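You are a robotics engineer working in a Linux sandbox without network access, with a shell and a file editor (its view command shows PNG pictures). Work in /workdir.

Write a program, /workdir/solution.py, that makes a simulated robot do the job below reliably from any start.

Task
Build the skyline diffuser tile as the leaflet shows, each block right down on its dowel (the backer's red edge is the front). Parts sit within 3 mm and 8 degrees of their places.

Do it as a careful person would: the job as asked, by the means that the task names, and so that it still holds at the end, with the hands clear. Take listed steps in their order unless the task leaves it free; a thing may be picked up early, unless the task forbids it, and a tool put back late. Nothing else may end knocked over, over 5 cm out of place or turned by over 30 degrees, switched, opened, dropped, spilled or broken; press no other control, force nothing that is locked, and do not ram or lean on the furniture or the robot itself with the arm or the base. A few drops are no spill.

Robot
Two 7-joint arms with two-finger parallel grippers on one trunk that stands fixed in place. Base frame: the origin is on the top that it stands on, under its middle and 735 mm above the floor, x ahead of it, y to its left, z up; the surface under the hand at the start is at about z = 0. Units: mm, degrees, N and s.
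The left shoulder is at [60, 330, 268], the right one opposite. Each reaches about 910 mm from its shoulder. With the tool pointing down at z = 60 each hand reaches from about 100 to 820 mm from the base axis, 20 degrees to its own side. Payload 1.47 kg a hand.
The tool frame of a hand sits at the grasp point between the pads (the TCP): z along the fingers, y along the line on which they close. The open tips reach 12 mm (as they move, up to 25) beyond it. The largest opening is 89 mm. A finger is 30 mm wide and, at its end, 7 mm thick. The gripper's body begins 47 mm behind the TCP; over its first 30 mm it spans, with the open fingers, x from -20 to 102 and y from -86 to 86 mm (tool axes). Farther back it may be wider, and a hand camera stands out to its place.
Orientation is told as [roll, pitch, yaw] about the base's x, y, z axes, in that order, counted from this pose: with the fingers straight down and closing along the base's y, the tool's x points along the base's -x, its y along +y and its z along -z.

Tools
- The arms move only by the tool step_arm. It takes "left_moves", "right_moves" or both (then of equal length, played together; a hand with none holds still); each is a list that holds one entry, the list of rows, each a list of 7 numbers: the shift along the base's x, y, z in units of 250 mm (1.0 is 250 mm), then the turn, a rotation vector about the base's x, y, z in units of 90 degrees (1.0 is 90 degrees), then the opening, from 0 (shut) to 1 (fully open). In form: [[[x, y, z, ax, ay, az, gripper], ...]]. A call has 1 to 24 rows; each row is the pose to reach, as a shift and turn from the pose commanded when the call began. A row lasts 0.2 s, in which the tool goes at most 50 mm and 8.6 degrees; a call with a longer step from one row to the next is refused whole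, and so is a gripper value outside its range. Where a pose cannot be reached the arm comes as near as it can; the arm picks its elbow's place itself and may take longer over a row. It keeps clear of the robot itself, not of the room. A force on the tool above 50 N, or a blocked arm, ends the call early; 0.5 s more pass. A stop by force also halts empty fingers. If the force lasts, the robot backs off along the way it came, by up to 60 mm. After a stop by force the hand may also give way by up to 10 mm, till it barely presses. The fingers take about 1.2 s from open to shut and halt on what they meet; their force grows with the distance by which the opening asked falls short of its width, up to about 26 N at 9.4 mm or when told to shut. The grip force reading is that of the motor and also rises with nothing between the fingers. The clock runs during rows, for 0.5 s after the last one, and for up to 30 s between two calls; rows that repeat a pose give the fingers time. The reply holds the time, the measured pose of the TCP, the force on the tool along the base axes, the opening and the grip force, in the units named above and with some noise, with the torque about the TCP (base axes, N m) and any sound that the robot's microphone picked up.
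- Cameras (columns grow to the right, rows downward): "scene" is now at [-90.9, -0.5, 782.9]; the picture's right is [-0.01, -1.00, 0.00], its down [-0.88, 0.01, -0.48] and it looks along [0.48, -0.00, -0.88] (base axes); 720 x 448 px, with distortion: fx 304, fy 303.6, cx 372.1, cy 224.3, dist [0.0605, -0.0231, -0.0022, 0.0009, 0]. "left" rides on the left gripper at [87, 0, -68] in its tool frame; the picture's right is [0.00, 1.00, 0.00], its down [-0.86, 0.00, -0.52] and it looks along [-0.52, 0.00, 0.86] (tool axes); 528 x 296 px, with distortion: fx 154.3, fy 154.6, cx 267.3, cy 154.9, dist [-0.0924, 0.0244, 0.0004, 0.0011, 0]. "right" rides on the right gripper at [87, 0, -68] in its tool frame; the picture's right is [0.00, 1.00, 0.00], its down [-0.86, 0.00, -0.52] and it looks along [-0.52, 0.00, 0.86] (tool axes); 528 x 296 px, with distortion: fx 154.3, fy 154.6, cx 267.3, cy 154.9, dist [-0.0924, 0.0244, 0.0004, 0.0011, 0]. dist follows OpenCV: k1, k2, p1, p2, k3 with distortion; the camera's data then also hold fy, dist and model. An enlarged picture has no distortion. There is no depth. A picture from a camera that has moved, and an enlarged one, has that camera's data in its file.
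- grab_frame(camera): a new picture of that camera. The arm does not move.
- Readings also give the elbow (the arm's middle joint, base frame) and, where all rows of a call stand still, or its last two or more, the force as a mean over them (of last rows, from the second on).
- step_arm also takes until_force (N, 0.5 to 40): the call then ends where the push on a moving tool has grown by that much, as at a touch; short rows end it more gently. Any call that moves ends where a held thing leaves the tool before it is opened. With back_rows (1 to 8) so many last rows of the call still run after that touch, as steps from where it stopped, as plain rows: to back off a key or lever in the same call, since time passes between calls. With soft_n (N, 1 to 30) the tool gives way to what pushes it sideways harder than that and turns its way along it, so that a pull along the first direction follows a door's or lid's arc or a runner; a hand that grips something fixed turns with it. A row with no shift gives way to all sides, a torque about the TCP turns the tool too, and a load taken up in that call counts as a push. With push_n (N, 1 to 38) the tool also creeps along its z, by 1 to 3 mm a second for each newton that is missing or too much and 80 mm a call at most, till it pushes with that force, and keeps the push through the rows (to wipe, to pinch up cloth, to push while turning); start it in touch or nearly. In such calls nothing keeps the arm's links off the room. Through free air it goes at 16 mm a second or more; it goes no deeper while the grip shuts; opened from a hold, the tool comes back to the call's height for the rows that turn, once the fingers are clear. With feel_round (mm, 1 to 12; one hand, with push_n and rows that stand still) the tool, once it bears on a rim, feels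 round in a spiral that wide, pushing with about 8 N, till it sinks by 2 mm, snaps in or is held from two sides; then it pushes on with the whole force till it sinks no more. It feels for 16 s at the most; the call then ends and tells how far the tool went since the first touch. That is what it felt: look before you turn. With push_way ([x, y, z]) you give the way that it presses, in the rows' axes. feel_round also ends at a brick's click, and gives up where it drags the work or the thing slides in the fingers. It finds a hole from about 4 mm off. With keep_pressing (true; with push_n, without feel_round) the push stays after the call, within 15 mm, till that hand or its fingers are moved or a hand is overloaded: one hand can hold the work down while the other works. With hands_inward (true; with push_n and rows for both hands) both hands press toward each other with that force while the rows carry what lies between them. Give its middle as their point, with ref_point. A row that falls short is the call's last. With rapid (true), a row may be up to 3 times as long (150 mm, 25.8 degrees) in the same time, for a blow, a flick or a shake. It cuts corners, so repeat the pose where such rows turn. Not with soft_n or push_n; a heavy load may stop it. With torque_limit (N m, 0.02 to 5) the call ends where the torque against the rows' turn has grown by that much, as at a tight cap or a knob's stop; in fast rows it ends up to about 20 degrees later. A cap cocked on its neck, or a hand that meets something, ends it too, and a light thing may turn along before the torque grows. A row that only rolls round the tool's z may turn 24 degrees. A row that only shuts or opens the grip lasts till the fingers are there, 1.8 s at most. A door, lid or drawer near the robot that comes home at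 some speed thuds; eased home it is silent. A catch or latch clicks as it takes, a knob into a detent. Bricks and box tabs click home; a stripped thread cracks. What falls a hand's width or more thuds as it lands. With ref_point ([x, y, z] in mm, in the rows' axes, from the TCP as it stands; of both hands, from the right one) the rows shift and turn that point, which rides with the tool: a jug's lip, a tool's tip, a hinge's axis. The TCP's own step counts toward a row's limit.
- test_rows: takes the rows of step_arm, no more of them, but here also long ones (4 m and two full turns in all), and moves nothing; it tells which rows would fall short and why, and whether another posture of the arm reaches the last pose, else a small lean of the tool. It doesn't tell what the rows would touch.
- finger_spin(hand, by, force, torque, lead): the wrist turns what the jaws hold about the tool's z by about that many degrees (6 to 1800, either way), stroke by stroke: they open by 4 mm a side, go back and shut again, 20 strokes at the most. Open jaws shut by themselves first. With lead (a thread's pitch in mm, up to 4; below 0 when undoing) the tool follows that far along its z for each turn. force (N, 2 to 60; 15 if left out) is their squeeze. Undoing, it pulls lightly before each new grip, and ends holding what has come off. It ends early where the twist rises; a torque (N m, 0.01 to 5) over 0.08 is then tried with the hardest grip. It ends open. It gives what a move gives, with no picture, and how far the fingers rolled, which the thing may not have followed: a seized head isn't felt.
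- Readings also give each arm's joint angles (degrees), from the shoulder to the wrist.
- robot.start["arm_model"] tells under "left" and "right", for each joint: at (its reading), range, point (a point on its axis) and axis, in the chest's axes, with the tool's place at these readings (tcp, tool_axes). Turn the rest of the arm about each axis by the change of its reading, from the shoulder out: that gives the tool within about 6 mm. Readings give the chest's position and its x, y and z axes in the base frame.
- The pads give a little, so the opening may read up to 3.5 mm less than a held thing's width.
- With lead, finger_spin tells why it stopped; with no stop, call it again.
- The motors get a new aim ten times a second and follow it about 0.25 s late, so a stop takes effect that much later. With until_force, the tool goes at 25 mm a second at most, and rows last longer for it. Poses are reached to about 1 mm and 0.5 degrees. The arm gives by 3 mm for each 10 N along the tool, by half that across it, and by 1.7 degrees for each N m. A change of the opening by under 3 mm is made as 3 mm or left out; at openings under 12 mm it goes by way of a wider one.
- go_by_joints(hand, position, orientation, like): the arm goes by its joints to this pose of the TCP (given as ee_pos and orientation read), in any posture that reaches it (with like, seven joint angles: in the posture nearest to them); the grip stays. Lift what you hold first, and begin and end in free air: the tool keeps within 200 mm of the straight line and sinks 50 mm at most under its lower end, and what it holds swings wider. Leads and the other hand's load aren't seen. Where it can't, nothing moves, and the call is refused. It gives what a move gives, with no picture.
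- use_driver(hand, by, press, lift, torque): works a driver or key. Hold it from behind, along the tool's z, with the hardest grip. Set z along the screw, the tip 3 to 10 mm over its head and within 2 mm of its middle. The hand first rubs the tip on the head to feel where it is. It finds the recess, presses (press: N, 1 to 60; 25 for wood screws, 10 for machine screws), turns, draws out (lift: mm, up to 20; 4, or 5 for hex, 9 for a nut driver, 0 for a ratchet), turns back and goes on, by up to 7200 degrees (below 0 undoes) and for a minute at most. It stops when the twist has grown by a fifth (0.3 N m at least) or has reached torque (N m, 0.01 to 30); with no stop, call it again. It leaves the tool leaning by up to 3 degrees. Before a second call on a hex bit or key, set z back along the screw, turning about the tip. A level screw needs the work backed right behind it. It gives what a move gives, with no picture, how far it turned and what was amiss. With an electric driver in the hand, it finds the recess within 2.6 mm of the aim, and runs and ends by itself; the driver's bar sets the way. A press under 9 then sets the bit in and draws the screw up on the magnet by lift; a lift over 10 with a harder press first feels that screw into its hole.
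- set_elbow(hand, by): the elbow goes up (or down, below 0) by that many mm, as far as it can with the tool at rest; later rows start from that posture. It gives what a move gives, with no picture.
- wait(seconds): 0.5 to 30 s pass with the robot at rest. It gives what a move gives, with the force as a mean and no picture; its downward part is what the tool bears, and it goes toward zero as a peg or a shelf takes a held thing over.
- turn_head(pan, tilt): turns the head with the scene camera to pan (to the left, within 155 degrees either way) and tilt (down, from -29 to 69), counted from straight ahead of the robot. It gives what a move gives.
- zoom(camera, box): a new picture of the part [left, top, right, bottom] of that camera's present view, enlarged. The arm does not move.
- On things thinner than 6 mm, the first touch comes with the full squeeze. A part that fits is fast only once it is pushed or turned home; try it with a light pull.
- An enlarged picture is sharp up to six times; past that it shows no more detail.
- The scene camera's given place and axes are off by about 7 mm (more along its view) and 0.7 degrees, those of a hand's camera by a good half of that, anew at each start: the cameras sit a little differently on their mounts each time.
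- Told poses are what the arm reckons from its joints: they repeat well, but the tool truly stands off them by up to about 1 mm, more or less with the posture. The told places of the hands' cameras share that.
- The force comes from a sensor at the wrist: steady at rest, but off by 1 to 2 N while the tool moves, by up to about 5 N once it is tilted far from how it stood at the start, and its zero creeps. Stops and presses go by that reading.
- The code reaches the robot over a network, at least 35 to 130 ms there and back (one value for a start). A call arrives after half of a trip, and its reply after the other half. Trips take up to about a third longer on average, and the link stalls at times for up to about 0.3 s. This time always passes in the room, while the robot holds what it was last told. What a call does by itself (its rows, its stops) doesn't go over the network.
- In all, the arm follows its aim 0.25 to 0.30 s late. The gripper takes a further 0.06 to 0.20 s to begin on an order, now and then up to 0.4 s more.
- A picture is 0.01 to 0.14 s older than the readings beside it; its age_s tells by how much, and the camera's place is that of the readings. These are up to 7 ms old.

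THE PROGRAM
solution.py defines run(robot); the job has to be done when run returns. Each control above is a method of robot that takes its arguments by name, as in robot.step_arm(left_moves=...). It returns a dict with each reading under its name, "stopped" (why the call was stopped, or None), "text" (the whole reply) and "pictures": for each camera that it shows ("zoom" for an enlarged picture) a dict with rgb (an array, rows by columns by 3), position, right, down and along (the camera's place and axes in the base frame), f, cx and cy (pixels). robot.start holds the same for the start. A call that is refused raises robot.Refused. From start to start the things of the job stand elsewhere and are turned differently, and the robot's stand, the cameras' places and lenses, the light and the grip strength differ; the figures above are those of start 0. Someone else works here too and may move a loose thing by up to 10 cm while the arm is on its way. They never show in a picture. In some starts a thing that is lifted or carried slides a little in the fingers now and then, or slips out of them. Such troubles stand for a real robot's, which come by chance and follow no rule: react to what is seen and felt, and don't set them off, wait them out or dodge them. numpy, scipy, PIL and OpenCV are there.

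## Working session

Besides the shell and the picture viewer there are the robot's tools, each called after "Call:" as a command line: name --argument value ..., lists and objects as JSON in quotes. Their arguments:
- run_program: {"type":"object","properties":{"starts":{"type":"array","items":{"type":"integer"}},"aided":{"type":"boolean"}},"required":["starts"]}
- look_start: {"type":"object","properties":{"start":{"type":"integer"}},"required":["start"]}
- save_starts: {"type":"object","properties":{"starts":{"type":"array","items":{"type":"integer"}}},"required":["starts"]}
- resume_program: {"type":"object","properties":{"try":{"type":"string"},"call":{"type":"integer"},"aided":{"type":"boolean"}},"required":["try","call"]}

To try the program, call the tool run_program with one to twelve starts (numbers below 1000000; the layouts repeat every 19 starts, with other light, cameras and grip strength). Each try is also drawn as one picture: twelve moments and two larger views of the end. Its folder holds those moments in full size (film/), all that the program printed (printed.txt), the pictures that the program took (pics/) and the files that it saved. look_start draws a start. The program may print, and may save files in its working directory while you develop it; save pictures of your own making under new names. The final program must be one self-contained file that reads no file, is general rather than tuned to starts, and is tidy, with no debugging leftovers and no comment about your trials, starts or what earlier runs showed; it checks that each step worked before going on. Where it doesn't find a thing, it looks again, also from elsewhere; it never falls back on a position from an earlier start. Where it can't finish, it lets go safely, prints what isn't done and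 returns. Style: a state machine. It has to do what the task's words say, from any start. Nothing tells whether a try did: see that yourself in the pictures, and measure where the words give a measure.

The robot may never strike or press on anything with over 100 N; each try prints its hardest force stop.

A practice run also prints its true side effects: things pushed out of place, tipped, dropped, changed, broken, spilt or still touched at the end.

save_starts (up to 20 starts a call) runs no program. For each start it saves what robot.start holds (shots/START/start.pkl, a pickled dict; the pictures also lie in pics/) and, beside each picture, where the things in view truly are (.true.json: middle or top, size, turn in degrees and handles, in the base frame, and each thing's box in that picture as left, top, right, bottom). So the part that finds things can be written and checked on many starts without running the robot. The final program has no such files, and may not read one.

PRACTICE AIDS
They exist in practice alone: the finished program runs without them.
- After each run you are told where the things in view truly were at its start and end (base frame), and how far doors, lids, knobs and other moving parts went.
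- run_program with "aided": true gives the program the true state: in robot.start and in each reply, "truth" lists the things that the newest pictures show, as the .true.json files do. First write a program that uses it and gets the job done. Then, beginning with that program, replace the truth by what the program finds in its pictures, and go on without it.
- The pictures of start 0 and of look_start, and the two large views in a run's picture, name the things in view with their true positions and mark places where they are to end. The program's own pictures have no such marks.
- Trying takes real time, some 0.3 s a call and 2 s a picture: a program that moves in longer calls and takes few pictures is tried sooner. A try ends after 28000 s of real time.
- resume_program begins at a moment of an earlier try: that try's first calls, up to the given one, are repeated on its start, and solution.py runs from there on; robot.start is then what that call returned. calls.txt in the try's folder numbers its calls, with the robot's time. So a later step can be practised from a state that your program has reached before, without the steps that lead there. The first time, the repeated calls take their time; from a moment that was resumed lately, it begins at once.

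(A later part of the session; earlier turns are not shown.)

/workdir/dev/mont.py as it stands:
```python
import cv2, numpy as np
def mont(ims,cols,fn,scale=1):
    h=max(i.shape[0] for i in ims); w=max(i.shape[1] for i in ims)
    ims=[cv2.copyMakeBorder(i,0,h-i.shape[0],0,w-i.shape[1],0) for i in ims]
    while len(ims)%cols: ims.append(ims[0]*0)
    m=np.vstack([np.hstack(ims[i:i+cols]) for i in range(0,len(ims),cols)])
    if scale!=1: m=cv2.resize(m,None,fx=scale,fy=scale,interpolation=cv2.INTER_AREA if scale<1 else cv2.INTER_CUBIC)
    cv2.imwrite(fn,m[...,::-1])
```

Call:
run_program --starts '[167,169,170,171,172,173]' --aided true

```text
start 167: the program ran to its end; ended at 760 s after 380 calls; force stops 0; side effects: none; picture: runs/034_start167/film.png
truly, at the start (base frame, mm): three-inch tile block middle [362.0, 275.0, 38.0], turned -111.0 degrees; one-inch tile block middle [170.0, 114.0, 13.0], turned -133.0 degrees; four-inch tile block middle [447.0, 235.0, 51.0], turned -101.0 degrees; two-inch tile block middle [209.0, 187.0, 25.0], turned -99.0 degrees; four-inch tile block middle [430.0, -240.0, 51.0], turned -100.0 degrees; two-inch tile block middle [219.0, -255.0, 25.0], turned -77.0 degrees; three-inch tile block middle [342.0, -238.0, 38.0], turned 69.0 degrees; one-inch tile block middle [191.0, -129.0, 13.0], turned -130.0 degrees; one-inch tile block middle [330.0, 171.0, 13.0], turned -69.0 degrees; three-inch tile block middle [260.0, 362.0, 38.0], turned -71.0 degrees; two-inch tile block middle [510.0, 179.0, 25.0], turned -95.0 degrees; four-inch tile block middle [525.0, 244.0, 51.0], turned -105.0 degrees; two-inch tile block middle [394.0, -164.0, 25.0], turned -108.0 degrees; four-inch tile block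 middle [411.0, -305.0, 51.0], turned -73.0 degrees; one-inch tile block middle [269.0, -176.0, 13.0], turned -117.0 degrees; three-inch tile block middle [297.0, -361.0, 38.0], turned -82.0 degrees
truly, at the end (base frame, mm): three-inch tile block middle [405.0, 62.0, 50.0], turned -97.0 degrees; one-inch tile block middle [352.0, -49.0, 25.0], turned -96.0 degrees; four-inch tile block middle [366.0, 67.0, 63.0], turned -97.0 degrees; two-inch tile block middle [288.0, 76.0, 37.0], turned -97.0 degrees; four-inch tile block middle [313.0, -45.0, 63.0], turned -97.0 degrees; two-inch tile block middle [318.0, -6.0, 37.0], turned -96.0 degrees; three-inch tile block middle [275.0, -40.0, 50.0], turned 83.0 degrees; one-inch tile block middle [280.0, -2.0, 25.0], turned -96.0 degrees; one-inch tile block middle [327.0, 71.0, 25.0], turned -96.0 degrees; three-inch tile block middle [323.0, 32.0, 50.0], turned -6.0 degrees; two-inch tile block middle [362.0, 28.0, 37.0], turned -97.0 degrees; four-inch tile block middle [396.0, -15.0, 63.0], turned -97.0 degrees; two-inch tile block middle [391.0, -54.0, 37.0], turned -97.0 degrees; four-inch tile block middle [283.0, 37.0, 63.0], turned -7.0 degrees; one-inch tile block middle [400.0, 24.0, 25.0], turned -97.0 degrees; three-inch tile block middle [357.0, -11.0, 50.0], turned -96.0 degrees
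The tile is built: all sixteen blocks are down on their dowels.
placed 16 real 788 cpu 98 197:gri>app 199:app>cho

start 169: the program ran to its end; ended at 617 s after 326 calls; force stops 0; side effects: none; picture: runs/034_start169/film.png
truly, at the start (base frame, mm): three-inch tile block middle [431.0, 257.0, 38.0], turned -97.0 degrees; one-inch tile block middle [172.0, 84.0, 13.0], turned -129.0 degrees; four-inch tile block middle [490.0, 263.0, 51.0], turned -78.0 degrees; two-inch tile block middle [339.0, 267.0, 25.0], turned -81.0 degrees; four-inch tile block middle [401.0, -264.0, 51.0], turned -106.0 degrees; two-inch tile block middle [189.0, -224.0, 25.0], turned -75.0 degrees; three-inch tile block middle [311.0, -258.0, 38.0], turned -101.0 degrees; one-inch tile block middle [170.0, -84.0, 13.0], turned -100.0 degrees; one-inch tile block middle [331.0, 155.0, 13.0], turned -96.0 degrees; three-inch tile block middle [398.0, 355.0, 38.0], turned -68.0 degrees; two-inch tile block middle [448.0, 171.0, 25.0], turned -119.0 degrees; four-inch tile block middle [467.0, 354.0, 51.0], turned -101.0 degrees; two-inch tile block middle [424.0, -152.0, 25.0], turned -108.0 degrees; four-inch tile block middle [379.0, -338.0, 51.0], turned -79.0 degrees; one-inch tile block middle [318.0, -178.0, 13.0], turned -99.0 degrees; three-inch tile block middle [242.0, -333.0, 38.0], turned -89.0 degrees
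truly, at the end (base frame, mm): three-inch tile block middle [404.0, 62.0, 50.0], turned -97.0 degrees; one-inch tile block middle [352.0, -49.0, 25.0], turned -97.0 degrees; four-inch tile block middle [365.0, 67.0, 63.0], turned -97.0 degrees; two-inch tile block middle [287.0, 76.0, 37.0], turned -97.0 degrees; four-inch tile block middle [313.0, -45.0, 63.0], turned -97.0 degrees; two-inch tile block middle [317.0, -7.0, 37.0], turned -97.0 degrees; three-inch tile block middle [275.0, -41.0, 50.0], turned -97.0 degrees; one-inch tile block middle [279.0, -2.0, 25.0], turned -97.0 degrees; one-inch tile block middle [326.0, 71.0, 25.0], turned -97.0 degrees; three-inch tile block middle [322.0, 32.0, 50.0], turned -97.0 degrees; two-inch tile block middle [361.0, 28.0, 37.0], turned -97.0 degrees; four-inch tile block middle [283.0, 37.0, 63.0], turned -97.0 degrees; two-inch tile block middle [390.0, -54.0, 37.0], turned -97.0 degrees; four-inch tile block middle [395.0, -15.0, 63.0], turned -7.0 degrees; one-inch tile block middle [399.0, 24.0, 25.0], turned -97.0 degrees; three-inch tile block middle [356.0, -11.0, 50.0], turned -7.0 degrees
The tile is built: all sixteen blocks are down on their dowels.
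placed 16 real 617 cpu 62 80:gri>app

start 170: the program ran to its end; ended at 725 s after 359 calls; force stops 0; side effects: none; picture: runs/034_start170/film.png
truly, at the start (base frame, mm): three-inch tile block middle [347.0, 214.0, 38.0], turned -106.0 degrees; one-inch tile block middle [136.0, 107.0, 13.0], turned -121.0 degrees; four-inch tile block middle [418.0, 225.0, 51.0], turned -86.0 degrees; two-inch tile block middle [156.0, 218.0, 25.0], turned -126.0 degrees; four-inch tile block middle [435.0, -294.0, 51.0], turned -104.0 degrees; two-inch tile block middle [187.0, -313.0, 25.0], turned -79.0 degrees; three-inch tile block middle [275.0, -288.0, 38.0], turned -80.0 degrees; one-inch tile block middle [134.0, -123.0, 13.0], turned -142.0 degrees; one-inch tile block middle [273.0, 154.0, 13.0], turned -78.0 degrees; three-inch tile block middle [304.0, 291.0, 38.0], turned -97.0 degrees; two-inch tile block middle [391.0, 139.0, 25.0], turned -102.0 degrees; four-inch tile block middle [483.0, 261.0, 51.0], turned -139.0 degrees; two-inch tile block middle [394.0, -218.0, 25.0], turned -131.0 degrees; four-inch tile block middle [332.0, -368.0, 51.0], turned -71.0 degrees; one-inch tile block middle [233.0, -215.0, 13.0], turned -58.0 degrees; three-inch tile block middle [334.0, -309.0, 38.0], turned -88.0 degrees
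truly, at the end (base frame, mm): three-inch tile block middle [355.0, 11.0, 50.0], turned -97.0 degrees; one-inch tile block middle [350.0, -28.0, 25.0], turned 173.0 degrees; four-inch tile block middle [316.0, 16.0, 63.0], turned -97.0 degrees; two-inch tile block middle [238.0, 25.0, 37.0], turned -97.0 degrees; four-inch tile block middle [346.0, -66.0, 63.0], turned -97.0 degrees; two-inch tile block middle [268.0, -57.0, 37.0], turned -96.0 degrees; three-inch tile block middle [225.0, -91.0, 50.0], turned -97.0 degrees; one-inch tile block middle [230.0, -53.0, 25.0], turned -97.0 degrees; one-inch tile block middle [277.0, 21.0, 25.0], turned -97.0 degrees; three-inch tile block middle [273.0, -18.0, 50.0], turned -97.0 degrees; two-inch tile block middle [312.0, -23.0, 37.0], turned -96.0 degrees; four-inch tile block middle [233.0, -13.0, 63.0], turned 174.0 degrees; two-inch tile block middle [341.0, -105.0, 37.0], turned -97.0 degrees; four-inch tile block middle [263.0, -96.0, 63.0], turned -7.0 degrees; one-inch tile block middle [302.0, -100.0, 25.0], turned -7.0 degrees; three-inch tile block middle [307.0, -62.0, 50.0], turned -97.0 degrees
The tile is built: all sixteen blocks are down on their dowels.
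placed 16 real 762 cpu 87 174:gri>cho 243:app>cho

start 171: the program ran to its end; ended at 1086 s after 512 calls; force stops 0; side effects: none; picture: runs/034_start171/film.png
truly, at the start (base frame, mm): three-inch tile block middle [357.0, 267.0, 38.0], turned -100.0 degrees; one-inch tile block middle [265.0, 200.0, 13.0], turned -128.0 degrees; four-inch tile block middle [463.0, 235.0, 51.0], turned -110.0 degrees; two-inch tile block middle [245.0, 271.0, 25.0], turned -97.0 degrees; four-inch tile block middle [377.0, -244.0, 51.0], turned -75.0 degrees; two-inch tile block middle [235.0, -245.0, 25.0], turned -67.0 degrees; three-inch tile block middle [305.0, -243.0, 38.0], turned -93.0 degrees; one-inch tile block middle [162.0, -78.0, 13.0], turned -114.0 degrees; one-inch tile block middle [362.0, 203.0, 13.0], turned -86.0 degrees; three-inch tile block middle [289.0, 336.0, 38.0], turned -125.0 degrees; two-inch tile block middle [426.0, 173.0, 25.0], turned -88.0 degrees; four-inch tile block middle [475.0, 319.0, 51.0], turned -76.0 degrees; two-inch tile block middle [427.0, -175.0, 25.0], turned -103.0 degrees; four-inch tile block middle [414.0, -340.0, 51.0], turned 19.0 degrees; one-inch tile block middle [225.0, -135.0, 13.0], turned -75.0 degrees; three-inch tile block middle [301.0, -329.0, 38.0], turned -130.0 degrees
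truly, at the end (base frame, mm): three-inch tile block middle [405.0, 61.0, 50.0], turned -97.0 degrees; one-inch tile block middle [327.0, 70.0, 25.0], turned -97.0 degrees; four-inch tile block middle [365.0, 66.0, 63.0], turned -97.0 degrees; two-inch tile block middle [288.0, 75.0, 37.0], turned -96.0 degrees; four-inch tile block middle [314.0, -46.0, 63.0], turned -96.0 degrees; two-inch tile block middle [391.0, -55.0, 37.0], turned -97.0 degrees; three-inch tile block middle [274.0, -42.0, 50.0], turned -96.0 degrees; one-inch tile block middle [279.0, -3.0, 25.0], turned -97.0 degrees; one-inch tile block middle [400.0, 22.0, 25.0], turned -97.0 degrees; three-inch tile block middle [323.0, 31.0, 50.0], turned -96.0 degrees; two-inch tile block middle [361.0, 27.0, 37.0], turned -97.0 degrees; four-inch tile block middle [284.0, 36.0, 63.0], turned -97.0 degrees; two-inch tile block middle [318.0, -7.0, 37.0], turned -96.0 degrees; four-inch tile block middle [396.0, -16.0, 63.0], turned 84.0 degrees; one-inch tile block middle [352.0, -51.0, 25.0], turned -96.0 degrees; three-inch tile block middle [357.0, -11.0, 50.0], turned -96.0 degrees
The tile is built: all sixteen blocks are down on their dowels.
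placed 16 real 1172 cpu 203 442:car>los

start 172: the program ran to its end; ended at 813 s after 427 calls; force stops 0; side effects: none; picture: runs/034_start172/film.png
truly, at the start (base frame, mm): three-inch tile block middle [380.0, 271.0, 38.0], turned -88.0 degrees; one-inch tile block middle [287.0, 176.0, 13.0], turned -95.0 degrees; four-inch tile block middle [562.0, 200.0, 51.0], turned -86.0 degrees; two-inch tile block middle [201.0, 132.0, 25.0], turned -100.0 degrees; four-inch tile block middle [422.0, -270.0, 51.0], turned -118.0 degrees; two-inch tile block middle [203.0, -222.0, 25.0], turned 66.0 degrees; three-inch tile block middle [182.0, -114.0, 38.0], turned -102.0 degrees; one-inch tile block middle [247.0, -150.0, 13.0], turned -101.0 degrees; one-inch tile block middle [380.0, 145.0, 13.0], turned -90.0 degrees; three-inch tile block middle [310.0, 357.0, 38.0], turned -78.0 degrees; two-inch tile block middle [444.0, 154.0, 25.0], turned -105.0 degrees; four-inch tile block middle [499.0, 312.0, 51.0], turned -103.0 degrees; two-inch tile block middle [391.0, -192.0, 25.0], turned -127.0 degrees; four-inch tile block middle [482.0, -347.0, 51.0], turned -104.0 degrees; one-inch tile block middle [318.0, -185.0, 13.0], turned -92.0 degrees; three-inch tile block middle [195.0, -341.0, 38.0], turned 31.0 degrees
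truly, at the end (base frame, mm): three-inch tile block middle [405.0, 61.0, 50.0], turned -97.0 degrees; one-inch tile block middle [326.0, 70.0, 25.0], turned -96.0 degrees; four-inch tile block middle [395.0, -16.0, 63.0], turned -96.0 degrees; two-inch tile block middle [288.0, 74.0, 37.0], turned -97.0 degrees; four-inch tile block middle [313.0, -46.0, 63.0], turned -97.0 degrees; two-inch tile block middle [317.0, -8.0, 37.0], turned 84.0 degrees; three-inch tile block middle [274.0, -41.0, 50.0], turned -97.0 degrees; one-inch tile block middle [279.0, -3.0, 25.0], turned -97.0 degrees; one-inch tile block middle [399.0, 22.0, 25.0], turned -97.0 degrees; three-inch tile block middle [323.0, 31.0, 50.0], turned -97.0 degrees; two-inch tile block middle [361.0, 27.0, 37.0], turned -97.0 degrees; four-inch tile block middle [366.0, 66.0, 63.0], turned -96.0 degrees; two-inch tile block middle [391.0, -55.0, 37.0], turned -97.0 degrees; four-inch tile block middle [284.0, 36.0, 63.0], turned -97.0 degrees; one-inch tile block middle [352.0, -51.0, 25.0], turned -97.0 degrees; three-inch tile block middle [356.0, -12.0, 50.0], turned -7.0 degrees
The tile is built: all sixteen blocks are down on their dowels.
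placed 16 real 855 cpu 74 76:car>los 130:gri>app 132:app>cho 316:car>los

start 173: the program ran to its end; ended at 981 s after 486 calls; force stops 0; side effects: none; picture: runs/034_start173/film.png
truly, at the start (base frame, mm): three-inch tile block middle [371.0, 248.0, 38.0], turned -74.0 degrees; one-inch tile block middle [246.0, 216.0, 13.0], turned -92.0 degrees; four-inch tile block middle [515.0, 168.0, 51.0], turned -100.0 degrees; two-inch tile block middle [285.0, 280.0, 25.0], turned -120.0 degrees; four-inch tile block middle [399.0, -262.0, 51.0], turned -100.0 degrees; two-inch tile block middle [205.0, -223.0, 25.0], turned -91.0 degrees; three-inch tile block middle [301.0, -253.0, 38.0], turned -35.0 degrees; one-inch tile block middle [184.0, -101.0, 13.0], turned -131.0 degrees; one-inch tile block middle [357.0, 166.0, 13.0], turned -129.0 degrees; three-inch tile block middle [355.0, 345.0, 38.0], turned 141.0 degrees; two-inch tile block middle [427.0, 170.0, 25.0], turned -92.0 degrees; four-inch tile block middle [454.0, 236.0, 51.0], turned 152.0 degrees; two-inch tile block middle [421.0, -164.0, 25.0], turned -126.0 degrees; four-inch tile block middle [475.0, -355.0, 51.0], turned -113.0 degrees; one-inch tile block middle [325.0, -157.0, 13.0], turned -83.0 degrees; three-inch tile block middle [223.0, -304.0, 38.0], turned -69.0 degrees
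truly, at the end (base frame, mm): three-inch tile block middle [322.0, 32.0, 50.0], turned -96.0 degrees; one-inch tile block middle [399.0, 23.0, 25.0], turned -96.0 degrees; four-inch tile block middle [394.0, -16.0, 63.0], turned -96.0 degrees; two-inch tile block middle [288.0, 75.0, 37.0], turned -96.0 degrees; four-inch tile block middle [313.0, -45.0, 63.0], turned -97.0 degrees; two-inch tile block middle [317.0, -7.0, 37.0], turned -96.0 degrees; three-inch tile block middle [274.0, -41.0, 50.0], turned -7.0 degrees; one-inch tile block middle [279.0, -2.0, 25.0], turned -96.0 degrees; one-inch tile block middle [326.0, 70.0, 25.0], turned -97.0 degrees; three-inch tile block middle [404.0, 62.0, 50.0], turned 173.0 degrees; two-inch tile block middle [360.0, 27.0, 37.0], turned -7.0 degrees; four-inch tile block middle [365.0, 66.0, 63.0], turned 172.0 degrees; two-inch tile block middle [390.0, -54.0, 37.0], turned -96.0 degrees; four-inch tile block middle [283.0, 36.0, 63.0], turned -96.0 degrees; one-inch tile block middle [352.0, -50.0, 25.0], turned -96.0 degrees; three-inch tile block middle [356.0, -11.0, 50.0], turned -96.0 degrees
The tile is built: all sixteen blocks are down on their dowels.
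placed 16 real 991 cpu 135 239:car>los 382:car>los
```

```bash
cd /workdir/runs; for s in 167 169 170 171 172 173; do echo "== $s"; grep -v "aim->SEAT\|seat->RELEASE\|find_backer" 034_start$s/trace.txt | grep -n "SEARCH\|search->\|survey\|LOST\|grip->\|approach->CHOOSE\|STOP\|REFUSED\|short" | cut -c1-420; done
```

```text
== 167
3:31 t39 cpu2.8 survey->CHOOSE  miss[0, 0, 0, 1] 
4:31 t39 cpu0.0 choose->SEARCH  
5:   REFUSED go_by_joints it found no way there; nothing moved
6:90 t183 cpu49.0 search->CHOOSE  miss[0, 0, 0, 0] ['fallen k3 n3 none', 'fallen k3 n3 none', 'fallen k3 n3 none', 'fallen k3 n4 none', 'fallen k3 n4 none', 'fallen k3 n2 none', 'fallen k3 n2 none']
21:197 t396 cpu0.0 grip->APPROACH  
22:199 t397 cpu0.6 approach->CHOOSE left k1 [510.3 179.1  25.4] up1.0 tilt0 g1.2 c5.6 -> (1, 1) miss[0, 0, 0, 0] 
== 169
3:31 t40 cpu3.3 survey->CHOOSE  miss[1, 0, 0, 0] 
4:31 t40 cpu0.0 choose->SEARCH  
5:40 t65 cpu5.3 search->CHOOSE  miss[0, 0, 0, 0] ['fallen k0 n3 [171.   82.3  17.9] ax[ 0. -0.  1.]']
12:80 t139 cpu0.0 grip->APPROACH  
== 170
3:31 t44 cpu3.1 survey->CHOOSE  miss[0, 1, 0, 0] 
4:31 t44 cpu0.0 choose->SEARCH  
5:69 t143 cpu31.8 search->CHOOSE  miss[0, 0, 0, 0] ['fallen k1 n3 none', 'fallen k1 n2 none', 'fallen k1 n3 none', 'fallen k1 n4 none']
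20:    right hand would fall short: row 1, 2, 3, 4 (row 1: the arm would meet the other arm; short by 41.0 mm and 0.0 degrees; another posture of the arm reaches the last pose)
21:174 t356 cpu0.0 grip->CHOOSE  
31:   REFUSED go_by_joints it found no way there; nothing moved
32:243 t490 cpu0.0 approach->CHOOSE left k2 [ 275.1 -288.5   38.1] up1.0 tilt0 g0.0 c7.9 -> (3, 3) miss[0, 0, 0, 0] 
== 171
3:31 t39 cpu3.1 survey->CHOOSE  miss[0, 1, 0, 0] 
4:31 t39 cpu0.0 choose->SEARCH  
5:134 t307 cpu103.4 search->CHOOSE  miss[0, 1, 0, 0] ['fallen k1 n3 none', 'fallen k1 n4 none', 'fallen k1 n3 none', 'fallen k1 n4 none', 'fallen k1 n4 none', 'fallen k1 n2 none', 'fallen k1 n2 none', 'fallen k1 n4 none', 'fallen k1 n4 none', 'fallen k1 n4 none', 'fallen k1 n4 none', 'fallen k1 n4 none', 'fallen k1 n4 none']
24:268 t588 cpu0.0 choose->SEARCH right k1 [243.8 269.7  25.4] up1.0 tilt0 g0.0 c5.9 -> (3, 0) 
25:329 t735 cpu54.2 search->CHOOSE  miss[0, 0, 0, 0] ['fallen k1 n3 none', 'fallen k1 n4 none', 'fallen k1 n2 none', 'fallen k1 n4 none', 'fallen k1 n3 none', 'fallen k1 n4 none', 'fallen k1 n4 none']
40:   STOP step_arm stopped in row 13 (right hand): the held thing left the tool; the commanded pose is now the measured one
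41:442 t951 cpu0.0 carry->LOST  
43:444 t955 cpu0.0 choose->SEARCH right k3 [ 414.  -339.6   50.8] up1.0 tilt0 g0.0 c2.3 -> (0, 2) 
44:452 t964 cpu5.6 search->CHOOSE  miss[0, 0, 0, 0] 
== 172
3:31 t43 cpu2.8 survey->CHOOSE  miss[0, 0, 0, 0] 
10:   STOP step_arm stopped in row 8 (left hand): the held thing left the tool; the commanded pose is now the measured one
11:76 t127 cpu0.0 carry->LOST  
13:78 t131 cpu0.0 choose->SEARCH left k0 [379.1 144.8  12.7] up1.0 tilt0 g1.2 c4.3 -> (0, 1) 
14:91 t156 cpu5.3 search->CHOOSE  miss[0, 0, 0, 0] ['fallen k0 n4 [386.5  33.8  34.5] ax[ 0.5 -0.2 -0.8]', 'FLIPPED']
23:130 t238 cpu0.0 grip->APPROACH  
24:132 t238 cpu0.4 approach->CHOOSE right k0 [ 246.2 -149.9   12.7] up1.0 tilt15 g2.4 c6.5 -> (3, 2) miss[0, 0, 0, 0] 
47:   STOP step_arm stopped in row 6 (right hand): the held thing left the tool; the commanded pose is now the measured one
48:316 t592 cpu0.0 carry->LOST  
50:318 t596 cpu0.0 choose->SEARCH right k3 [ 481.9 -346.6   50.8] up1.0 tilt0 g0.0 c2.6 -> (0, 2) 
51:328 t619 cpu8.0 search->CHOOSE  miss[0, 0, 0, 0] ['fallen k3 n4 [ 478.4 -252.5   19.1] ax[-0.1  1.  -0. ]']
== 173
3:31 t39 cpu2.8 survey->CHOOSE  miss[0, 1, 0, 1] 
4:31 t39 cpu0.0 choose->SEARCH  
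5:   REFUSED go_by_joints it found no way there; nothing moved
6:94 t207 cpu61.9 search->CHOOSE  miss[0, 0, 0, 0] ['fallen k1 n3 none', 'fallen k3 n3 none', 'fallen k1 n3 none', 'fallen k3 n3 none', 'fallen k1 n3 none', 'fallen k3 n3 none', 'fallen k1 n4 [ 420.1 -163.1   25.4] ax[ 0. -0. -1.]', 'fallen k1 n4 [ 204.8 -222.7   25.4] ax[-0. -0.  1.]', 'fallen k3 n4 none', 'FLIPPED', 'fallen k3 n4 none', 'fallen k3 n2 none', 'fallen k3 n2 none']
25:   STOP step_arm stopped in row 5 (left hand): the held thing left the tool; the commanded pose is now the measured one
26:239 t502 cpu0.0 carry->LOST  
28:241 t505 cpu0.0 choose->SEARCH left k2 [369.8 248.6  38.1] up1.0 tilt0 g0.0 c1.2 -> (0, 0) 
29:252 t529 cpu9.4 search->CHOOSE  miss[0, 0, 0, 0] ['fallen k2 n4 [318.5 312.4  19.1] ax[-0.8  0.6 -0. ]']
50:   STOP step_arm stopped in row 5 (left hand): the held thing left the tool; the commanded pose is now the measured one
51:382 t772 cpu0.0 carry->LOST  
53:384 t776 cpu0.0 choose->SEARCH left k3 [514.3 168.7  50.8] up1.0 tilt0 g0.0 c2.3 -> (0, 2) 
54:394 t800 cpu8.7 search->CHOOSE  miss[0, 0, 0, 0] ['fallen k3 n4 [435.4 147.4  19.1] ax[ 0.9  0.5 -0. ]', 'FLIPPED']
```

```bash
cd /workdir/dev; cat p2_see.py; sed -n 20,60p lib.py
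```

```text
# ---------------------------------------------------------------- pictures

def camera_pose(picture):
    return Pose(np.array(picture["position"], float),
                np.column_stack([picture["right"], picture["down"], picture["along"]]))


def read_pixels(image, pixels):
    flat = np.clip(pixels, -1, 4000).reshape(-1, 2).astype(np.float32)
    parts = [cv2.remap(image, part[:, None], None, cv2.INTER_LINEAR, borderMode=cv2.BORDER_REPLICATE)
             for part in np.array_split(flat, len(flat) // 30000 + 1) if len(part)]
    return np.concatenate(parts or [image[:0, :1]]).reshape(pixels.shape[:-1] + image.shape[2:])


def opponent(rgb):
    """Brightness, red against green, green against blue."""
    red, green, blue = np.moveaxis(rgb, -1, 0)
    return np.stack([(red + green + blue) / 3, red - green, green - blue], -1)


def kind_colours(hue):
    light, red, yellow = np.moveaxis(hue, -1, 0)
    return np.stack([(red > 0.14) & (yellow < 0.42) & (light < -0.55) & (red < 0.65),
                     (np.abs(red) < 0.075) & (yellow < 0.06) & (light < -0.24) & (light > -1.6),
                     (red > 0.18) & (yellow > 0.42),
                     (red > 0.015) & (red < 0.2) & (yellow > -0.01) & (yellow < 0.45) & (light > -1.0)], -1)


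class View:
    """An enlarged (undistorted) picture, with colours taken relative to the bare table."""

    def __init__(self, picture, mount_error=np.zeros(6), covers=()):
        self.told = camera_pose(picture)
        self.camera = self.told.nudged(mount_error)
        self.focal = picture["f"]
        self.middle = np.array([picture["cx"], picture["cy"]])
        self.covers = list(covers)
        rgb = picture["rgb"].astype(np.float32)
        self.size = np.array(rgb.shape[1::-1])
        rgb = (rgb + 2) / (self.table_colour(rgb) + 2)
        self.tone = opponent(rgb) * np.float32([1.0, 1.8, 1.3])
        self.hue = opponent(np.log(cv2.GaussianBlur(rgb, (0, 0), 1.5)))

    def table_colour(self, rgb):
        pixels = self.project(lattice(np.arange(60, 470, 6), np.arange(-460, 460, 6), [0]))
        colours = read_pixels(cv2.blur(rgb, (3, 3)), pixels[self.contains(pixels)])
        colours = colours if len(colours) > 100 else rgb[::4, ::4].reshape(-1, 3)
        for channel, keep in ((colours[:, 1], 65), (colours[:, 1] / (colours[:, 0] + 1), 60)):
            colours = np.where((channel >= np.nanpercentile(channel, 100 - keep))[:, None], colours, np.nan)
        return np.nan_to_num(np.nanmedian(colours, 0), nan=128).astype(np.float32)

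    @property
    def eye(self):
        return self.camera.p

    def project(self, points, camera=None):
        local = (camera or self.camera).inverse @ points
        return self.middle + self.focal * local[..., :2] / np.maximum(local[..., 2:], 1.0)

    def rays(self, pixels):
        return unit(np.insert((pixels - self.middle) / self.focal, 2, 1.0, axis=-1)) @ self.camera.R.T

    def onto_level(self, pixels, z):
        rays = self.rays(pixels)
        return self.eye + rays * (z - self.eye[2]) / rays[..., 2:]

    def contains(self, pixels, margin=3):
        return ((pixels >= margin) & (pixels < self.size - margin)).all(-1)

    def sees(self, points, behind=()):
        seen = self.contains(self.project(points))
        for box in [*self.covers, *behind]:
            seen &= ~box.hides(self.eye, points)
        return seen

    def pixels_per_mm(self, point):
        return self.focal / np.linalg.norm(point - self.eye)

    def nearest_edges(self, pixels, normals, reach):
        """How far along its normal the clearest edge lies from each pixel, and its contrast."""
        steps = np.arange(-np.ceil(reach) - 4, np.ceil(reach) + 4.1, 0.5)
        line = pixels[:, None] + normals[:, None] * steps[:, None]
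        along = normals[:, None, ::-1] * [1, -1]
        profile = read_pixels(self.tone, np.stack([line + k * along for k in range(-3, 4)])).mean(0)
        contrast = 7 * np.linalg.norm(gaussian_filter1d(profile, 2.2, axis=1, order=1), axis=2)
        left, here, right = contrast[:, :-2], contrast[:, 1:-1], contrast[:, 2:]
        steps = steps[1:-1]
        peaks = (here >= left) & (here >= right) & (np.abs(steps) <= reach + 0.5)
        merit = peaks * np.sqrt(here) * np.exp(-0.7 * (steps / reach) ** 2)
        best = np.arange(len(pixels)), merit.argmax(1)
        fine = 0.25 * (right - left)[best] / np.maximum((2 * here - left - right)[best], 1e-6)
        return steps[best[1]] + np.clip(fine, -0.25, 0.25), (here * peaks)[best]

    def colours(self, points):
        """For each point and each kind of block, whether the picture has that kind's colour there."""
        return kind_colours(read_pixels(self.hue, self.project(points)))

    def red_bars(self):
        """The pixels of each patch of the backer's red, the largest first."""
        red = (self.hue[..., 1] > 0.55) & (self.hue[..., 2] < 0.35)
        _, labels, stats, _ = cv2.connectedComponentsWithStats(red.astype(np.uint8))
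        order = [n for n in np.argsort(-stats[:, 4]) if n > 0 and stats[n, 4] > 40]
        return [np.argwhere(labels == n)[:, ::-1].astype(float) for n in order[:12]]


CLEAR_EDGE = 0.03


def fit_edges(views, x, spread, reaches, poses, features, slack=0.3):
    """Adjust the unknowns x till a model's edges lie on the edges in the views.

    poses(x, view) gives the model's and the camera's pose; features(pose, view) gives points on the
    visible edges and their directions. spread is how far x may be off; reaches and slack are in mm.
    Returns x and the share of the edges that the pictures bear out.
    """
    first, x, spread = np.array(x, float), np.array(x, float), np.array(spread, float)
    support = 0.0

    def project(x, view, points):
        pose, camera = poses(x, view)
        return view.project(pose @ points, camera)

    def misses(x):
        return np.concatenate([((project(x, view, points) - edge) * normals).sum(1) / scale
                               for view, points, edge, normals, scale in found])

    for reach in reaches:
        found, contrasts, blur = [], [], []
        for view in views:
            pose = poses(x, view)[0]
            points, ways = features(pose, view)
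            if not len(points):
                continue
            pixels, scale = project(x, view, points), view.pixels_per_mm(pose.p)
            normals = unit(project(x, view, points + ways) - pixels)[:, ::-1] * [1, -1]
            offsets, contrast = view.nearest_edges(pixels, normals, max(reach * scale, 1.5))
            found.append((view, points, pixels + normals * offsets[:, None], normals, scale))
            contrasts.append(contrast)
            blur.append(np.full(len(points), max(slack, 0.5 / scale)))
        if not found:
            return x, 0.0
        contrast, blur = np.concatenate(contrasts), np.concatenate(blur)
        slopes = np.column_stack([(misses(x + step) - misses(x)) / 0.01 for step in 0.01 * np.eye(len(x))])
        for _ in range(4):
            miss = misses(x)
            weights = np.minimum(contrast / (2 * CLEAR_EDGE), 1) ** 2 / (blur ** 2 + (reach / 5) ** 2 + miss ** 2)
            x = x - np.linalg.solve(slopes.T @ (weights[:, None] * slopes) + np.diag(spread ** -2),
                                    slopes.T @ (weights * miss) + (x - first) / spread ** 2)
        support = np.mean((np.abs(misses(x)) < 2.2 * blur) & (contrast > CLEAR_EDGE))
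    return x, support


def fit_box(views, box, reaches, spread, behind=(), in_base_axes=True, creases=True):
    """The box moved onto its edges in the views, and the share of them that was found."""
    free = np.flatnonzero(spread)

    def moved(x):
        change = np.zeros(6)
        change[free] = x
        if in_base_axes:
            return Pose(box.pose.p + change[:3], turn_by(change[3:]) @ box.pose.R)
        return box.pose.nudged(change)

    def edges(pose, view):
        points, ways = replace(box, pose=pose).outline(view.eye, creases)
        seen = view.sees(pose @ points, behind)
        keep = seen if seen.sum() >= 14 else np.zeros_like(seen)
        return points[keep], ways[keep]

    x, support = fit_edges(views, np.zeros(len(free)), np.array(spread)[free], reaches,
                           lambda x, view: (moved(x), view.camera), edges, slack=0.3 if len(views) == 1 else 0.7)
    return replace(box, pose=moved(x)), support


def share_shown(views, block, behind):
    """The most of the block's faces that one of the views has in sight."""
    return max(view.sees(block.faces(view.eye), behind).mean() for view in views)


def colour_share(views, block, behind=()):
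    """How much of what is in sight of the block has its colour."""
    points = [block.faces(view.eye) for view in views]
    right = np.concatenate([view.colours(spots)[view.sees(spots, behind), block.kind]
                            for view, spots in zip(views, points)])
    return right.mean() if len(right) >= 5 else 0.0


def outline_contrast(views, block, behind):
    """The contrast that most of the block's outline has at least; a shadow's is weak."""
    contrasts = [np.zeros(1)]
    for view in views:
        points, ways = block.outline(view.eye, creases=False)
        seen = view.sees(block.pose @ points, behind)
        if seen.any():
            pixels, ahead = view.project(block.pose @ np.array([points[seen], (points + ways)[seen]]))
            contrasts.append(view.nearest_edges(pixels, unit(ahead - pixels)[:, ::-1] * [1, -1], 1.5)[1])
    return np.percentile(np.concatenate(contrasts), 33)


# ---------------------------------------------------------------- finding standing blocks

LEVEL = (10, 10, 0, 0, 0, 15)  # how far a block may be off that keeps its height and its tilt


def level_guesses(view, kind, spots, fixed, lying=False):
    """Standing or lying blocks at the spots where a patch of this kind's colour has the edges of their upper face."""
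    count = 2 if lying else 8 + len(spots) // 2000
    length, height = (LENGTHS[kind], SIDE) if lying else (SIDE, LENGTHS[kind])
    spots = spots + UP * height
    spots = spots[view.sees(spots, fixed)]
    spots = spots[view.colours(spots)[:, kind]]
    ring = 9 * lattice((-1, 0, 1), (-1, 0, 1), [0])
    spots = spots[view.colours(spots[:, None] + ring)[..., kind].mean(1) > 0.6]
    if not len(spots):
        return []
    outward = np.array([(1, 0, 0), (-1, 0, 0), (0, 1, 0), (0, -1, 0)])[:, None]
    rim = (outward + outward[..., [1, 0, 2]] * np.linspace(-0.7, 0.7, 5)[:, None]) * [length / 2, SIDE / 2, 0]
    tone = cv2.GaussianBlur(view.tone, (0, 0), max(1.0, view.pixels_per_mm(spots.mean(0))))
    yaws = np.arange(0, 180 if lying else 90, 7.5)
    scores = []
    for yaw in yaws:
        rims = [spots[:, None, None] + (rim + step * outward) @ turn("z", yaw).T for step in (-2.5, 2.5)]
        inner, outer = read_pixels(tone, view.project(np.array(rims)))
        scores.append(np.log(np.minimum(np.linalg.norm(inner - outer, axis=-1), 0.3) + 0.02).mean((1, 2)))
    best, scores = np.argmax(scores, 0), np.max(scores, 0)
    against_table = np.all([np.isinf(box.entry(view.eye, spots)) for box in fixed], axis=0)
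    guesses = []
    for group in (against_table, ~against_table):
        for _ in range(count):
            n = np.where(group, scores, -np.inf).argmax()
            if group[n] and scores[n] > np.log(0.05):
                pose = Pose.level(*spots[n, :2], height / 2, yaws[best[n]])
                guesses.append(Box.block(kind, pose).nudged(0, 0, 0, 0, 90 * lying, 0))
                scores[np.linalg.norm(spots - spots[n], axis=1) < 11] = -np.inf
    return guesses


def open_spots(area, boxes):
    spots = lattice(np.arange(*area[:2], 3), np.arange(*area[2:], 3), [0])
    for box in boxes:
        spots = spots[box.distance(spots + UP * 5) > 12]
    return spots


def rate_block(views, block, behind, reaches=(4, 2, 1), spread=LEVEL):
    """The block fitted to the views, and how well edges and colour bear it out."""
    block, support = fit_box(views, block, reaches, spread, behind)
    signs = (0.2 + colour_share(views, block, behind), 0.55 + share_shown(views, block, behind),
             0.65 + 4 * outline_contrast(views, block, behind))
    return block, support * np.minimum(signs, 1).prod()


def find_blocks(views, area, fixed, known):
    """The known blocks that are still there and others that stand in the area, each with its rating."""
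    spots, guesses = open_spots(area, fixed), list(known)
    for view, kind in itertools.product(views, range(4)):
        guesses += [guess for guess in level_guesses(view, kind, spots, fixed)
                    if not any(guess.kind == other.kind and apart(guess, other) < 2 for other in guesses[len(known):])]
    left = [rate_block(views, guess, fixed) for guess in guesses]
    found, behind = [], list(fixed)
    while left:
        merits = [score + 0.1 * (not block.upright) for block, score in left]  # a lying block can pass for standing
        block, score = left.pop(int(np.argmax(merits)))
        if score < 0.55:
            continue
        found.append((block, score))
        behind.append(block.grown(1.0))
        left = [rate_block(views, guess, behind, (3, 1.5, 1))
                if any(block.hides(view.eye, guess.skin(20)).any() for view in views) else (guess, score)
                for guess, score in left if score > 0.15 and not overlap(block, guess)]
    return found


# ---------------------------------------------------------------- finding a fallen block

class Traces:
    """Where a view has one kind's colour: +1 if nothing known accounts for it, -1 where it has not."""

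    def __init__(self, view, kind, known):
        self.view = view
        hue = view.hue[::2, ::2]
        ahead = view.eye + view.rays(2.0 * np.moveaxis(np.indices(hue.shape[:2]), 0, -1)[..., ::-1])
        boxes = [TABLE, *view.covers, *known]
        ranges = np.array([box.entry(view.eye, ahead) for box in boxes])
        alike = np.array([box.kind == kind or (box.kind < 0 and box is not TABLE) for box in boxes])[ranges.argmin(0)]
        signs = np.where(kind_colours(hue)[..., kind], np.where(alike, 0.25, 1.0), -1.0)
        self.signs = cv2.GaussianBlur(signs.astype(np.float32), (0, 0), 1.0)
        self.ranges = np.minimum(ranges.min(0), 5000).astype(np.float32)

    def at(self, points):
        """The sign at each point; zero where it is out of sight."""
        pixels = self.view.project(points)
        in_front = np.linalg.norm(points - self.view.eye, axis=-1) < read_pixels(self.ranges, pixels / 2) + 2
        return read_pixels(self.signs, pixels / 2) * (in_front & self.view.contains(pixels))


def outline_scores(traces, kind, places, turns):
    """For blocks at these places and turns, the mean area that they cover of the traces."""
    half = np.array([SIDE, SIDE, LENGTHS[kind]]) / 2
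    normals = np.vstack([np.eye(3), -np.eye(3)])
    spots = lattice(*[(-0.75, -0.25, 0.25, 0.75)] * 2)
    spots = np.array([np.insert(spots, n % 3, normals[n].sum(), axis=1) for n in range(6)]) * half
    points = places[:, None, None] + np.einsum("nij,fsj->nfsi", turns, spots)
    areas = np.tile(4 * half.prod() / half, 2)
    scores = 0.0
    for trace in traces:
        facing = np.einsum("nij,fj,ni->nf", turns, normals, unit(trace.view.eye - places))
        scores += (np.maximum(facing, 0) * areas * trace.at(points).mean(-1)).sum(1) / len(traces)
    return scores - 100 * np.maximum(np.abs(turns[:, 2]) @ half - places[:, 2], 0)


def fallen_guesses(views, kind, known, area):
    """Blocks in any pose that cover the unexplained colour best, found by trial and improvement."""
    traces = [Traces(view, kind, known) for view in views]
    spots = lattice(np.arange(*area[:2], 8), np.arange(*area[2:], 8), np.arange(15, 150, 10))
    merit = sum(trace.at(spots + offset) for trace in traces for offset in 7 * np.vstack([np.eye(3), -np.eye(3)]))
    random = np.random.default_rng(0)
    places = np.repeat(spots[np.argsort(-merit)[:150]], 2, axis=0)
    turns = Rotation.random(len(places), random_state=0).as_matrix()
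    for size in np.geomspace(10, 1, 14):
        count, steps = len(places), random.normal(size=(len(places), 16, 6)) * size * np.linspace(0, 1, 16)[:, None]
        places = (places[:, None] + steps[..., :3]).reshape(-1, 3)
        turns = Rotation.from_rotvec(3 * steps[..., 3:].reshape(-1, 3), degrees=True).as_matrix() @ turns.repeat(16, 0)
        scores = outline_scores(traces, kind, places, turns)
        best = 16 * np.arange(count) + scores.reshape(count, 16).argmax(1)
        best = best[np.argsort(-scores[best])][:max(40, int(0.8 * count))]
        places, turns, scores = places[best], turns[best], scores[best]
    guesses = []
    for place, axes in zip(places[scores > 100], turns):
        guess = Box.block(kind, Pose(place, axes))
        if all(np.abs(other.distance(guess.corners)).max() > 4 for other in guesses):
            guesses.append(guess)
    return guesses[:12]


def laid_flat(block):
    """The block exactly flat on the table, if it nearly is."""
    axis = np.abs(block.pose.R[2]).argmax()
    normal = block.pose.R[:, axis] * np.sign(block.pose.R[2, axis])
    if normal[2] < 0.995 or block.pose.p[2] > block.half[axis] + 3:
        return block
    flat = Rotation.align_vectors([UP], [normal])[0].as_matrix() @ block.pose.R
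    return replace(block, pose=Pose(block.pose.p, flat).at_height(block.half[axis]))


def rests(block, known):
    """Whether the block lies on the table, on the backer's dowels or on other blocks."""
    under = [box.grown((0, 0, DOWEL_TOP_Z - PLATE_Z)) if box.top == PLATE_Z else box for box in known if box.kind >= 0]
    points = block.skin(8)
    points = points[points[:, 2] < block.pose.p[2]]
    return block.bottom > -4 and (block.bottom < 10 or any(box.distance(points).min() < 4 for box in under))


def find_fallen(views, kind, known, area):
    """A block of this kind besides the known things, however it lies; or None."""
    spots = open_spots(area, known)
    lying = [guess for view in views for guess in level_guesses(view, kind, spots, known, lying=True)]
    fits = [rate_block(views, guess, known, (6, 4, 3, 2, 1.5), (8, 8, 8, 20, 20, 20))
            for guess in lying + fallen_guesses(views, kind, known, area)]
    solid = [box if box.kind >= 0 else box.grown(-10) for box in known]  # furniture is known with a margin
    fits = [(score, block) for block, score in fits
            if score > 0.55 and rests(block, known) and not any(overlap(box, block) for box in solid)]
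    return laid_flat(max(fits, key=lambda fit: fit[0])[1]) if fits else None


def right_way_round(view, block, behind):
    """The block with its own z pointing away from the hole; None unless the view shows an end face well."""
    end = np.sign((block.pose.inverse @ view.eye)[2])
    middle = block.pose @ (UP * end * block.half[2])
    circle = np.array([turn("z", angle)[:, 0] for angle in range(0, 360, 30)]) @ block.pose.R.T
    rings = middle + np.array([1.5, 3, 8, 10])[:, None, None] * circle
    if end * block.pose.R[:, 2] @ unit(view.eye - middle) < 0.35 or not view.sees(rings[:3], behind).all():
        return None
    light = read_pixels(view.hue[..., 0], view.project(rings))
    has_hole = np.median(light[2:]) - np.percentile(light[:2], 20) > 0.25
    return block.nudged(0, 0, 0, 0, 180, 0) if has_hole == (end > 0) else block


# ---------------------------------------------------------------- finding the backer

def bar_on_level(view, pixels, z):
    """Middle, length and facing of a red bar at this height; the facing points away from the robot."""
    points = view.onto_level(pixels, z)[:, :2]
    way = np.linalg.eigh(np.cov(points.T))[1][:, 1]
    low, high = np.percentile((points - points.mean(0)) @ way, [0.5, 99.5])
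    return points.mean(0) + way * (low + high) / 2, high - low, wrap(np.degrees(np.arctan2(way[1], way[0])) - 90, 180)


def backer_edges(pose, view):
    """The backer's outline and the flanks of its dowels."""
    points, ways = Box(pose, BACKER_SIZE).outline(view.eye, creases=False, count=16)
    points, ways = [points], [ways]
    for cell in CELLS:
        sight = (pose.inverse @ view.eye - cell_offset(cell))
        heading = np.arctan2(sight[1], sight[0])
        angles = heading + np.radians([-120, -90, -60, -20, 20, 60, 90, 120])
        heights = np.array([23.5, 18, 12, 12, 12, 12, 18, 23.5]) - BACKER_SIZE[2] / 2
        cos, sin = np.cos(angles), np.sin(angles)
        points.append(cell_offset(cell) + np.column_stack([DOWEL_RADIUS * cos, DOWEL_RADIUS * sin, heights]))
        ways.append(0.1 * np.column_stack([-sin, cos, 0 * cos]))
    points, ways = np.vstack(points), np.vstack(ways)
    seen = view.sees(pose @ points)
    return points[seen], ways[seen]


def backer_at(x, y, yaw):
    return Box(Pose.level(x, y, BACKER_SIZE[2] / 2, yaw), BACKER_SIZE)


def backer_behind_bar(view, pixels, facing):
    """The backer whose red edge this bar would be, if its length fits."""
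    middle, length, yaw = bar_on_level(view, pixels, BACKER_SIZE[2] - 1)
    if abs(length - BACKER_SIZE[1]) < 20:
        return backer_at(*(middle + 85 * turn("z", yaw + facing)[:2, 0]), yaw + facing)


def onto_dowels(view, backer):
    """The backer shifted to where the view shows sixteen reddish spots in its grid."""
    dowels = np.array([(backer.pose @ cell_offset(cell)) * [1, 1, 0] for cell in CELLS]) + UP * (PLATE_Z + 7)
    shifts = lattice(np.arange(-30, 31, 1.5), np.arange(-30, 31, 1.5), [0])
    red = cv2.GaussianBlur(view.hue[..., 1], (0, 0), 1.5 * view.pixels_per_mm(backer.pose.p))
    ring = np.array([turn("z", backer.pose.yaw + yaw)[:, 0] for yaw in range(0, 360, 45)])
    pixels = view.project(dowels + shifts[:, None])
    around = read_pixels(red, view.project(dowels[:, None] + 12 * ring + shifts[:, None, None])).max(-1)
    scores = (np.sqrt(np.clip(read_pixels(red, pixels) - around, 0, 0.1)) * view.contains(pixels)).sum(1)
    return replace(backer, pose=backer.pose.shifted(shifts[scores.argmax()]))


def calibrate(pictures, backer, doubt, mount_doubt):
    """The backer and the camera's mounting error that together explain the pictures, and their support.

    The backer may be off by `doubt`, the camera by `mount_doubt` and by three times that along its view.
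    """
    def poses(x, view):
        return backer_at(*x[:3]).pose, view.told.nudged(x[3:])

    spread = np.r_[doubt, doubt, doubt / 4, mount_doubt * np.array([1, 1, 3, 0.12, 0.12, 0.12])]
    fits = []
    for depth in mount_doubt * np.array([0, 2.5, -2.5, 5, -5]):
        views = [View(picture, [0, 0, depth, 0, 0, 0]) for picture in pictures]
        shifts = np.concatenate([(onto_dowels(view, backer).pose.p - backer.pose.p)[:2] for view in views])
        terms = np.vstack([np.hstack([np.eye(2), -view.camera.R[:2, :2]]) for view in views])
        x = np.linalg.solve(terms.T @ terms + np.diag(spread[[0, 1, 3, 4]] ** -2), terms.T @ shifts)
        first = [*backer.pose.p[:2] + x[:2], backer.pose.yaw, *x[2:], depth, 0, 0, 0]
        fits.append(fit_edges(views, first, spread, (3, 3, 2, 1.5, 1, 0.7), poses, backer_edges))
    x, support = max(fits, key=lambda fit: fit[1])
    return backer_at(*x[:3]), x[3:], support


def find_backer(picture):
    view = View(picture)
    for pixels, facing in itertools.product(view.red_bars(), (0, 180)):
        guess = backer_behind_bar(view, pixels, facing)
        if guess:
            backer, _, support = calibrate([picture], guess, 20, 7)
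            if support > 0.6:
                return backer


def fit_tile(view, backer, placed):
    """The backer as this one view shows it, going by the blocks on it as well."""
    def edges(pose, view):
        shift = pose @ backer.pose.inverse
        blocks = [block.carried(shift) for block in placed]
        points, ways = backer_edges(pose, view)
        for block in blocks:
            own, own_ways = block.outline(view.eye, creases=False)
            frame = pose.inverse @ block.pose
            points, ways = np.vstack([points, frame @ own]), np.vstack([ways, own_ways @ frame.R.T])
        seen = view.sees(pose @ points, [block.grown(-0.7) for block in blocks])
        return points[seen], ways[seen]

    x, support = fit_edges([view], [*backer.pose.p[:2], backer.pose.yaw], (0.7, 0.7, 0.2), (1.5, 1, 0.7),
                           lambda x, view: (backer_at(*x).pose, view.camera), edges)
    return backer_at(*x), support


def fit_held(view, block):
    """A held block where the view shows it between the pads, also if it has slid or swung in them."""
    def fit(slides, swings, freedom, creases=True):
        spread = (3, 0.7, freedom[0], 0.1, freedom[1], 0.1)
        starts = [block.nudged(*slide * down, 0, swing, 0) for slide in slides for swing in swings]
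        return max((fit_box([view], start, (4, 2, 1, 0.7), spread, in_base_axes=False, creases=creases)
                    for start in starts), key=lambda fit: fit[1])

    down = -unit(block.pose.R[2] * [1, 0, 1])
    firm, firm_support = fit([0], [0], (0.15, 0.15), creases=False)
    slid, slid_support = fit((0, 5, 10, 15), [0], (4, 0.15))
    swung, support = fit((0, 5, 10, 15), (0, 6, -6, 14, -14), (4, 4))
    swing = np.linalg.norm(turn_between(block.pose.R, swung.pose.R))
    if swing > 2 and support > max(firm_support, slid_support, 0.77) + 0.13:
        return swung
    if np.linalg.norm(slid.pose.p - firm.pose.p) > 2.4 and slid_support > max(firm_support, 0.7) + 0.05:
        return slid
    return firm
        if e['t']!='zoom': continue
        s=Shot(); s.state=st; s.call=e['call']; s.cam=e['kw']['camera']; s.file=F[n]; n+=1
        s.pic=dict(e['pic'],rgb=cv2.imread(s.file)[...,::-1].copy()); z=pickle.loads(e['state']); s.z=z; s.truth=e['r'].get('truth')
        s.loose=[Box.block(k,Pose(p,R)) for k,p,R in z['loose']]; s.placed=z['placed']
        s.held=z['held'] and Box.block(z['held'][0],Pose(*z['held'][1:])); s.backer=z['backer'] and backer_at(*z['backer']); s.leaflet=z['leaflet'] and Box(Pose(*z['leaflet']),SHEET)
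        if s.cam=='scene': s.err=z['se']; s.covers=[]
        else:
            s.err=z['me'][s.cam]; s.tool=Pose(np.array(z['rd'][s.cam+'_ee_pos']),turn('xyz',z['rd'][s.cam+'_orientation'])@DOWN)
            s.covers=[p.carried(s.tool).grown(1.0) for p in fingers(z['rd'][s.cam+'_gripper_width'])]
        s.view=lambda s=s:View(s.pic,s.err,s.covers); out.append(s)
    return out
PLAN=dict(zip(CELLS,['BGOP'.index(c) for c in 'OBPGPGOBBOGPGPBO']))
```

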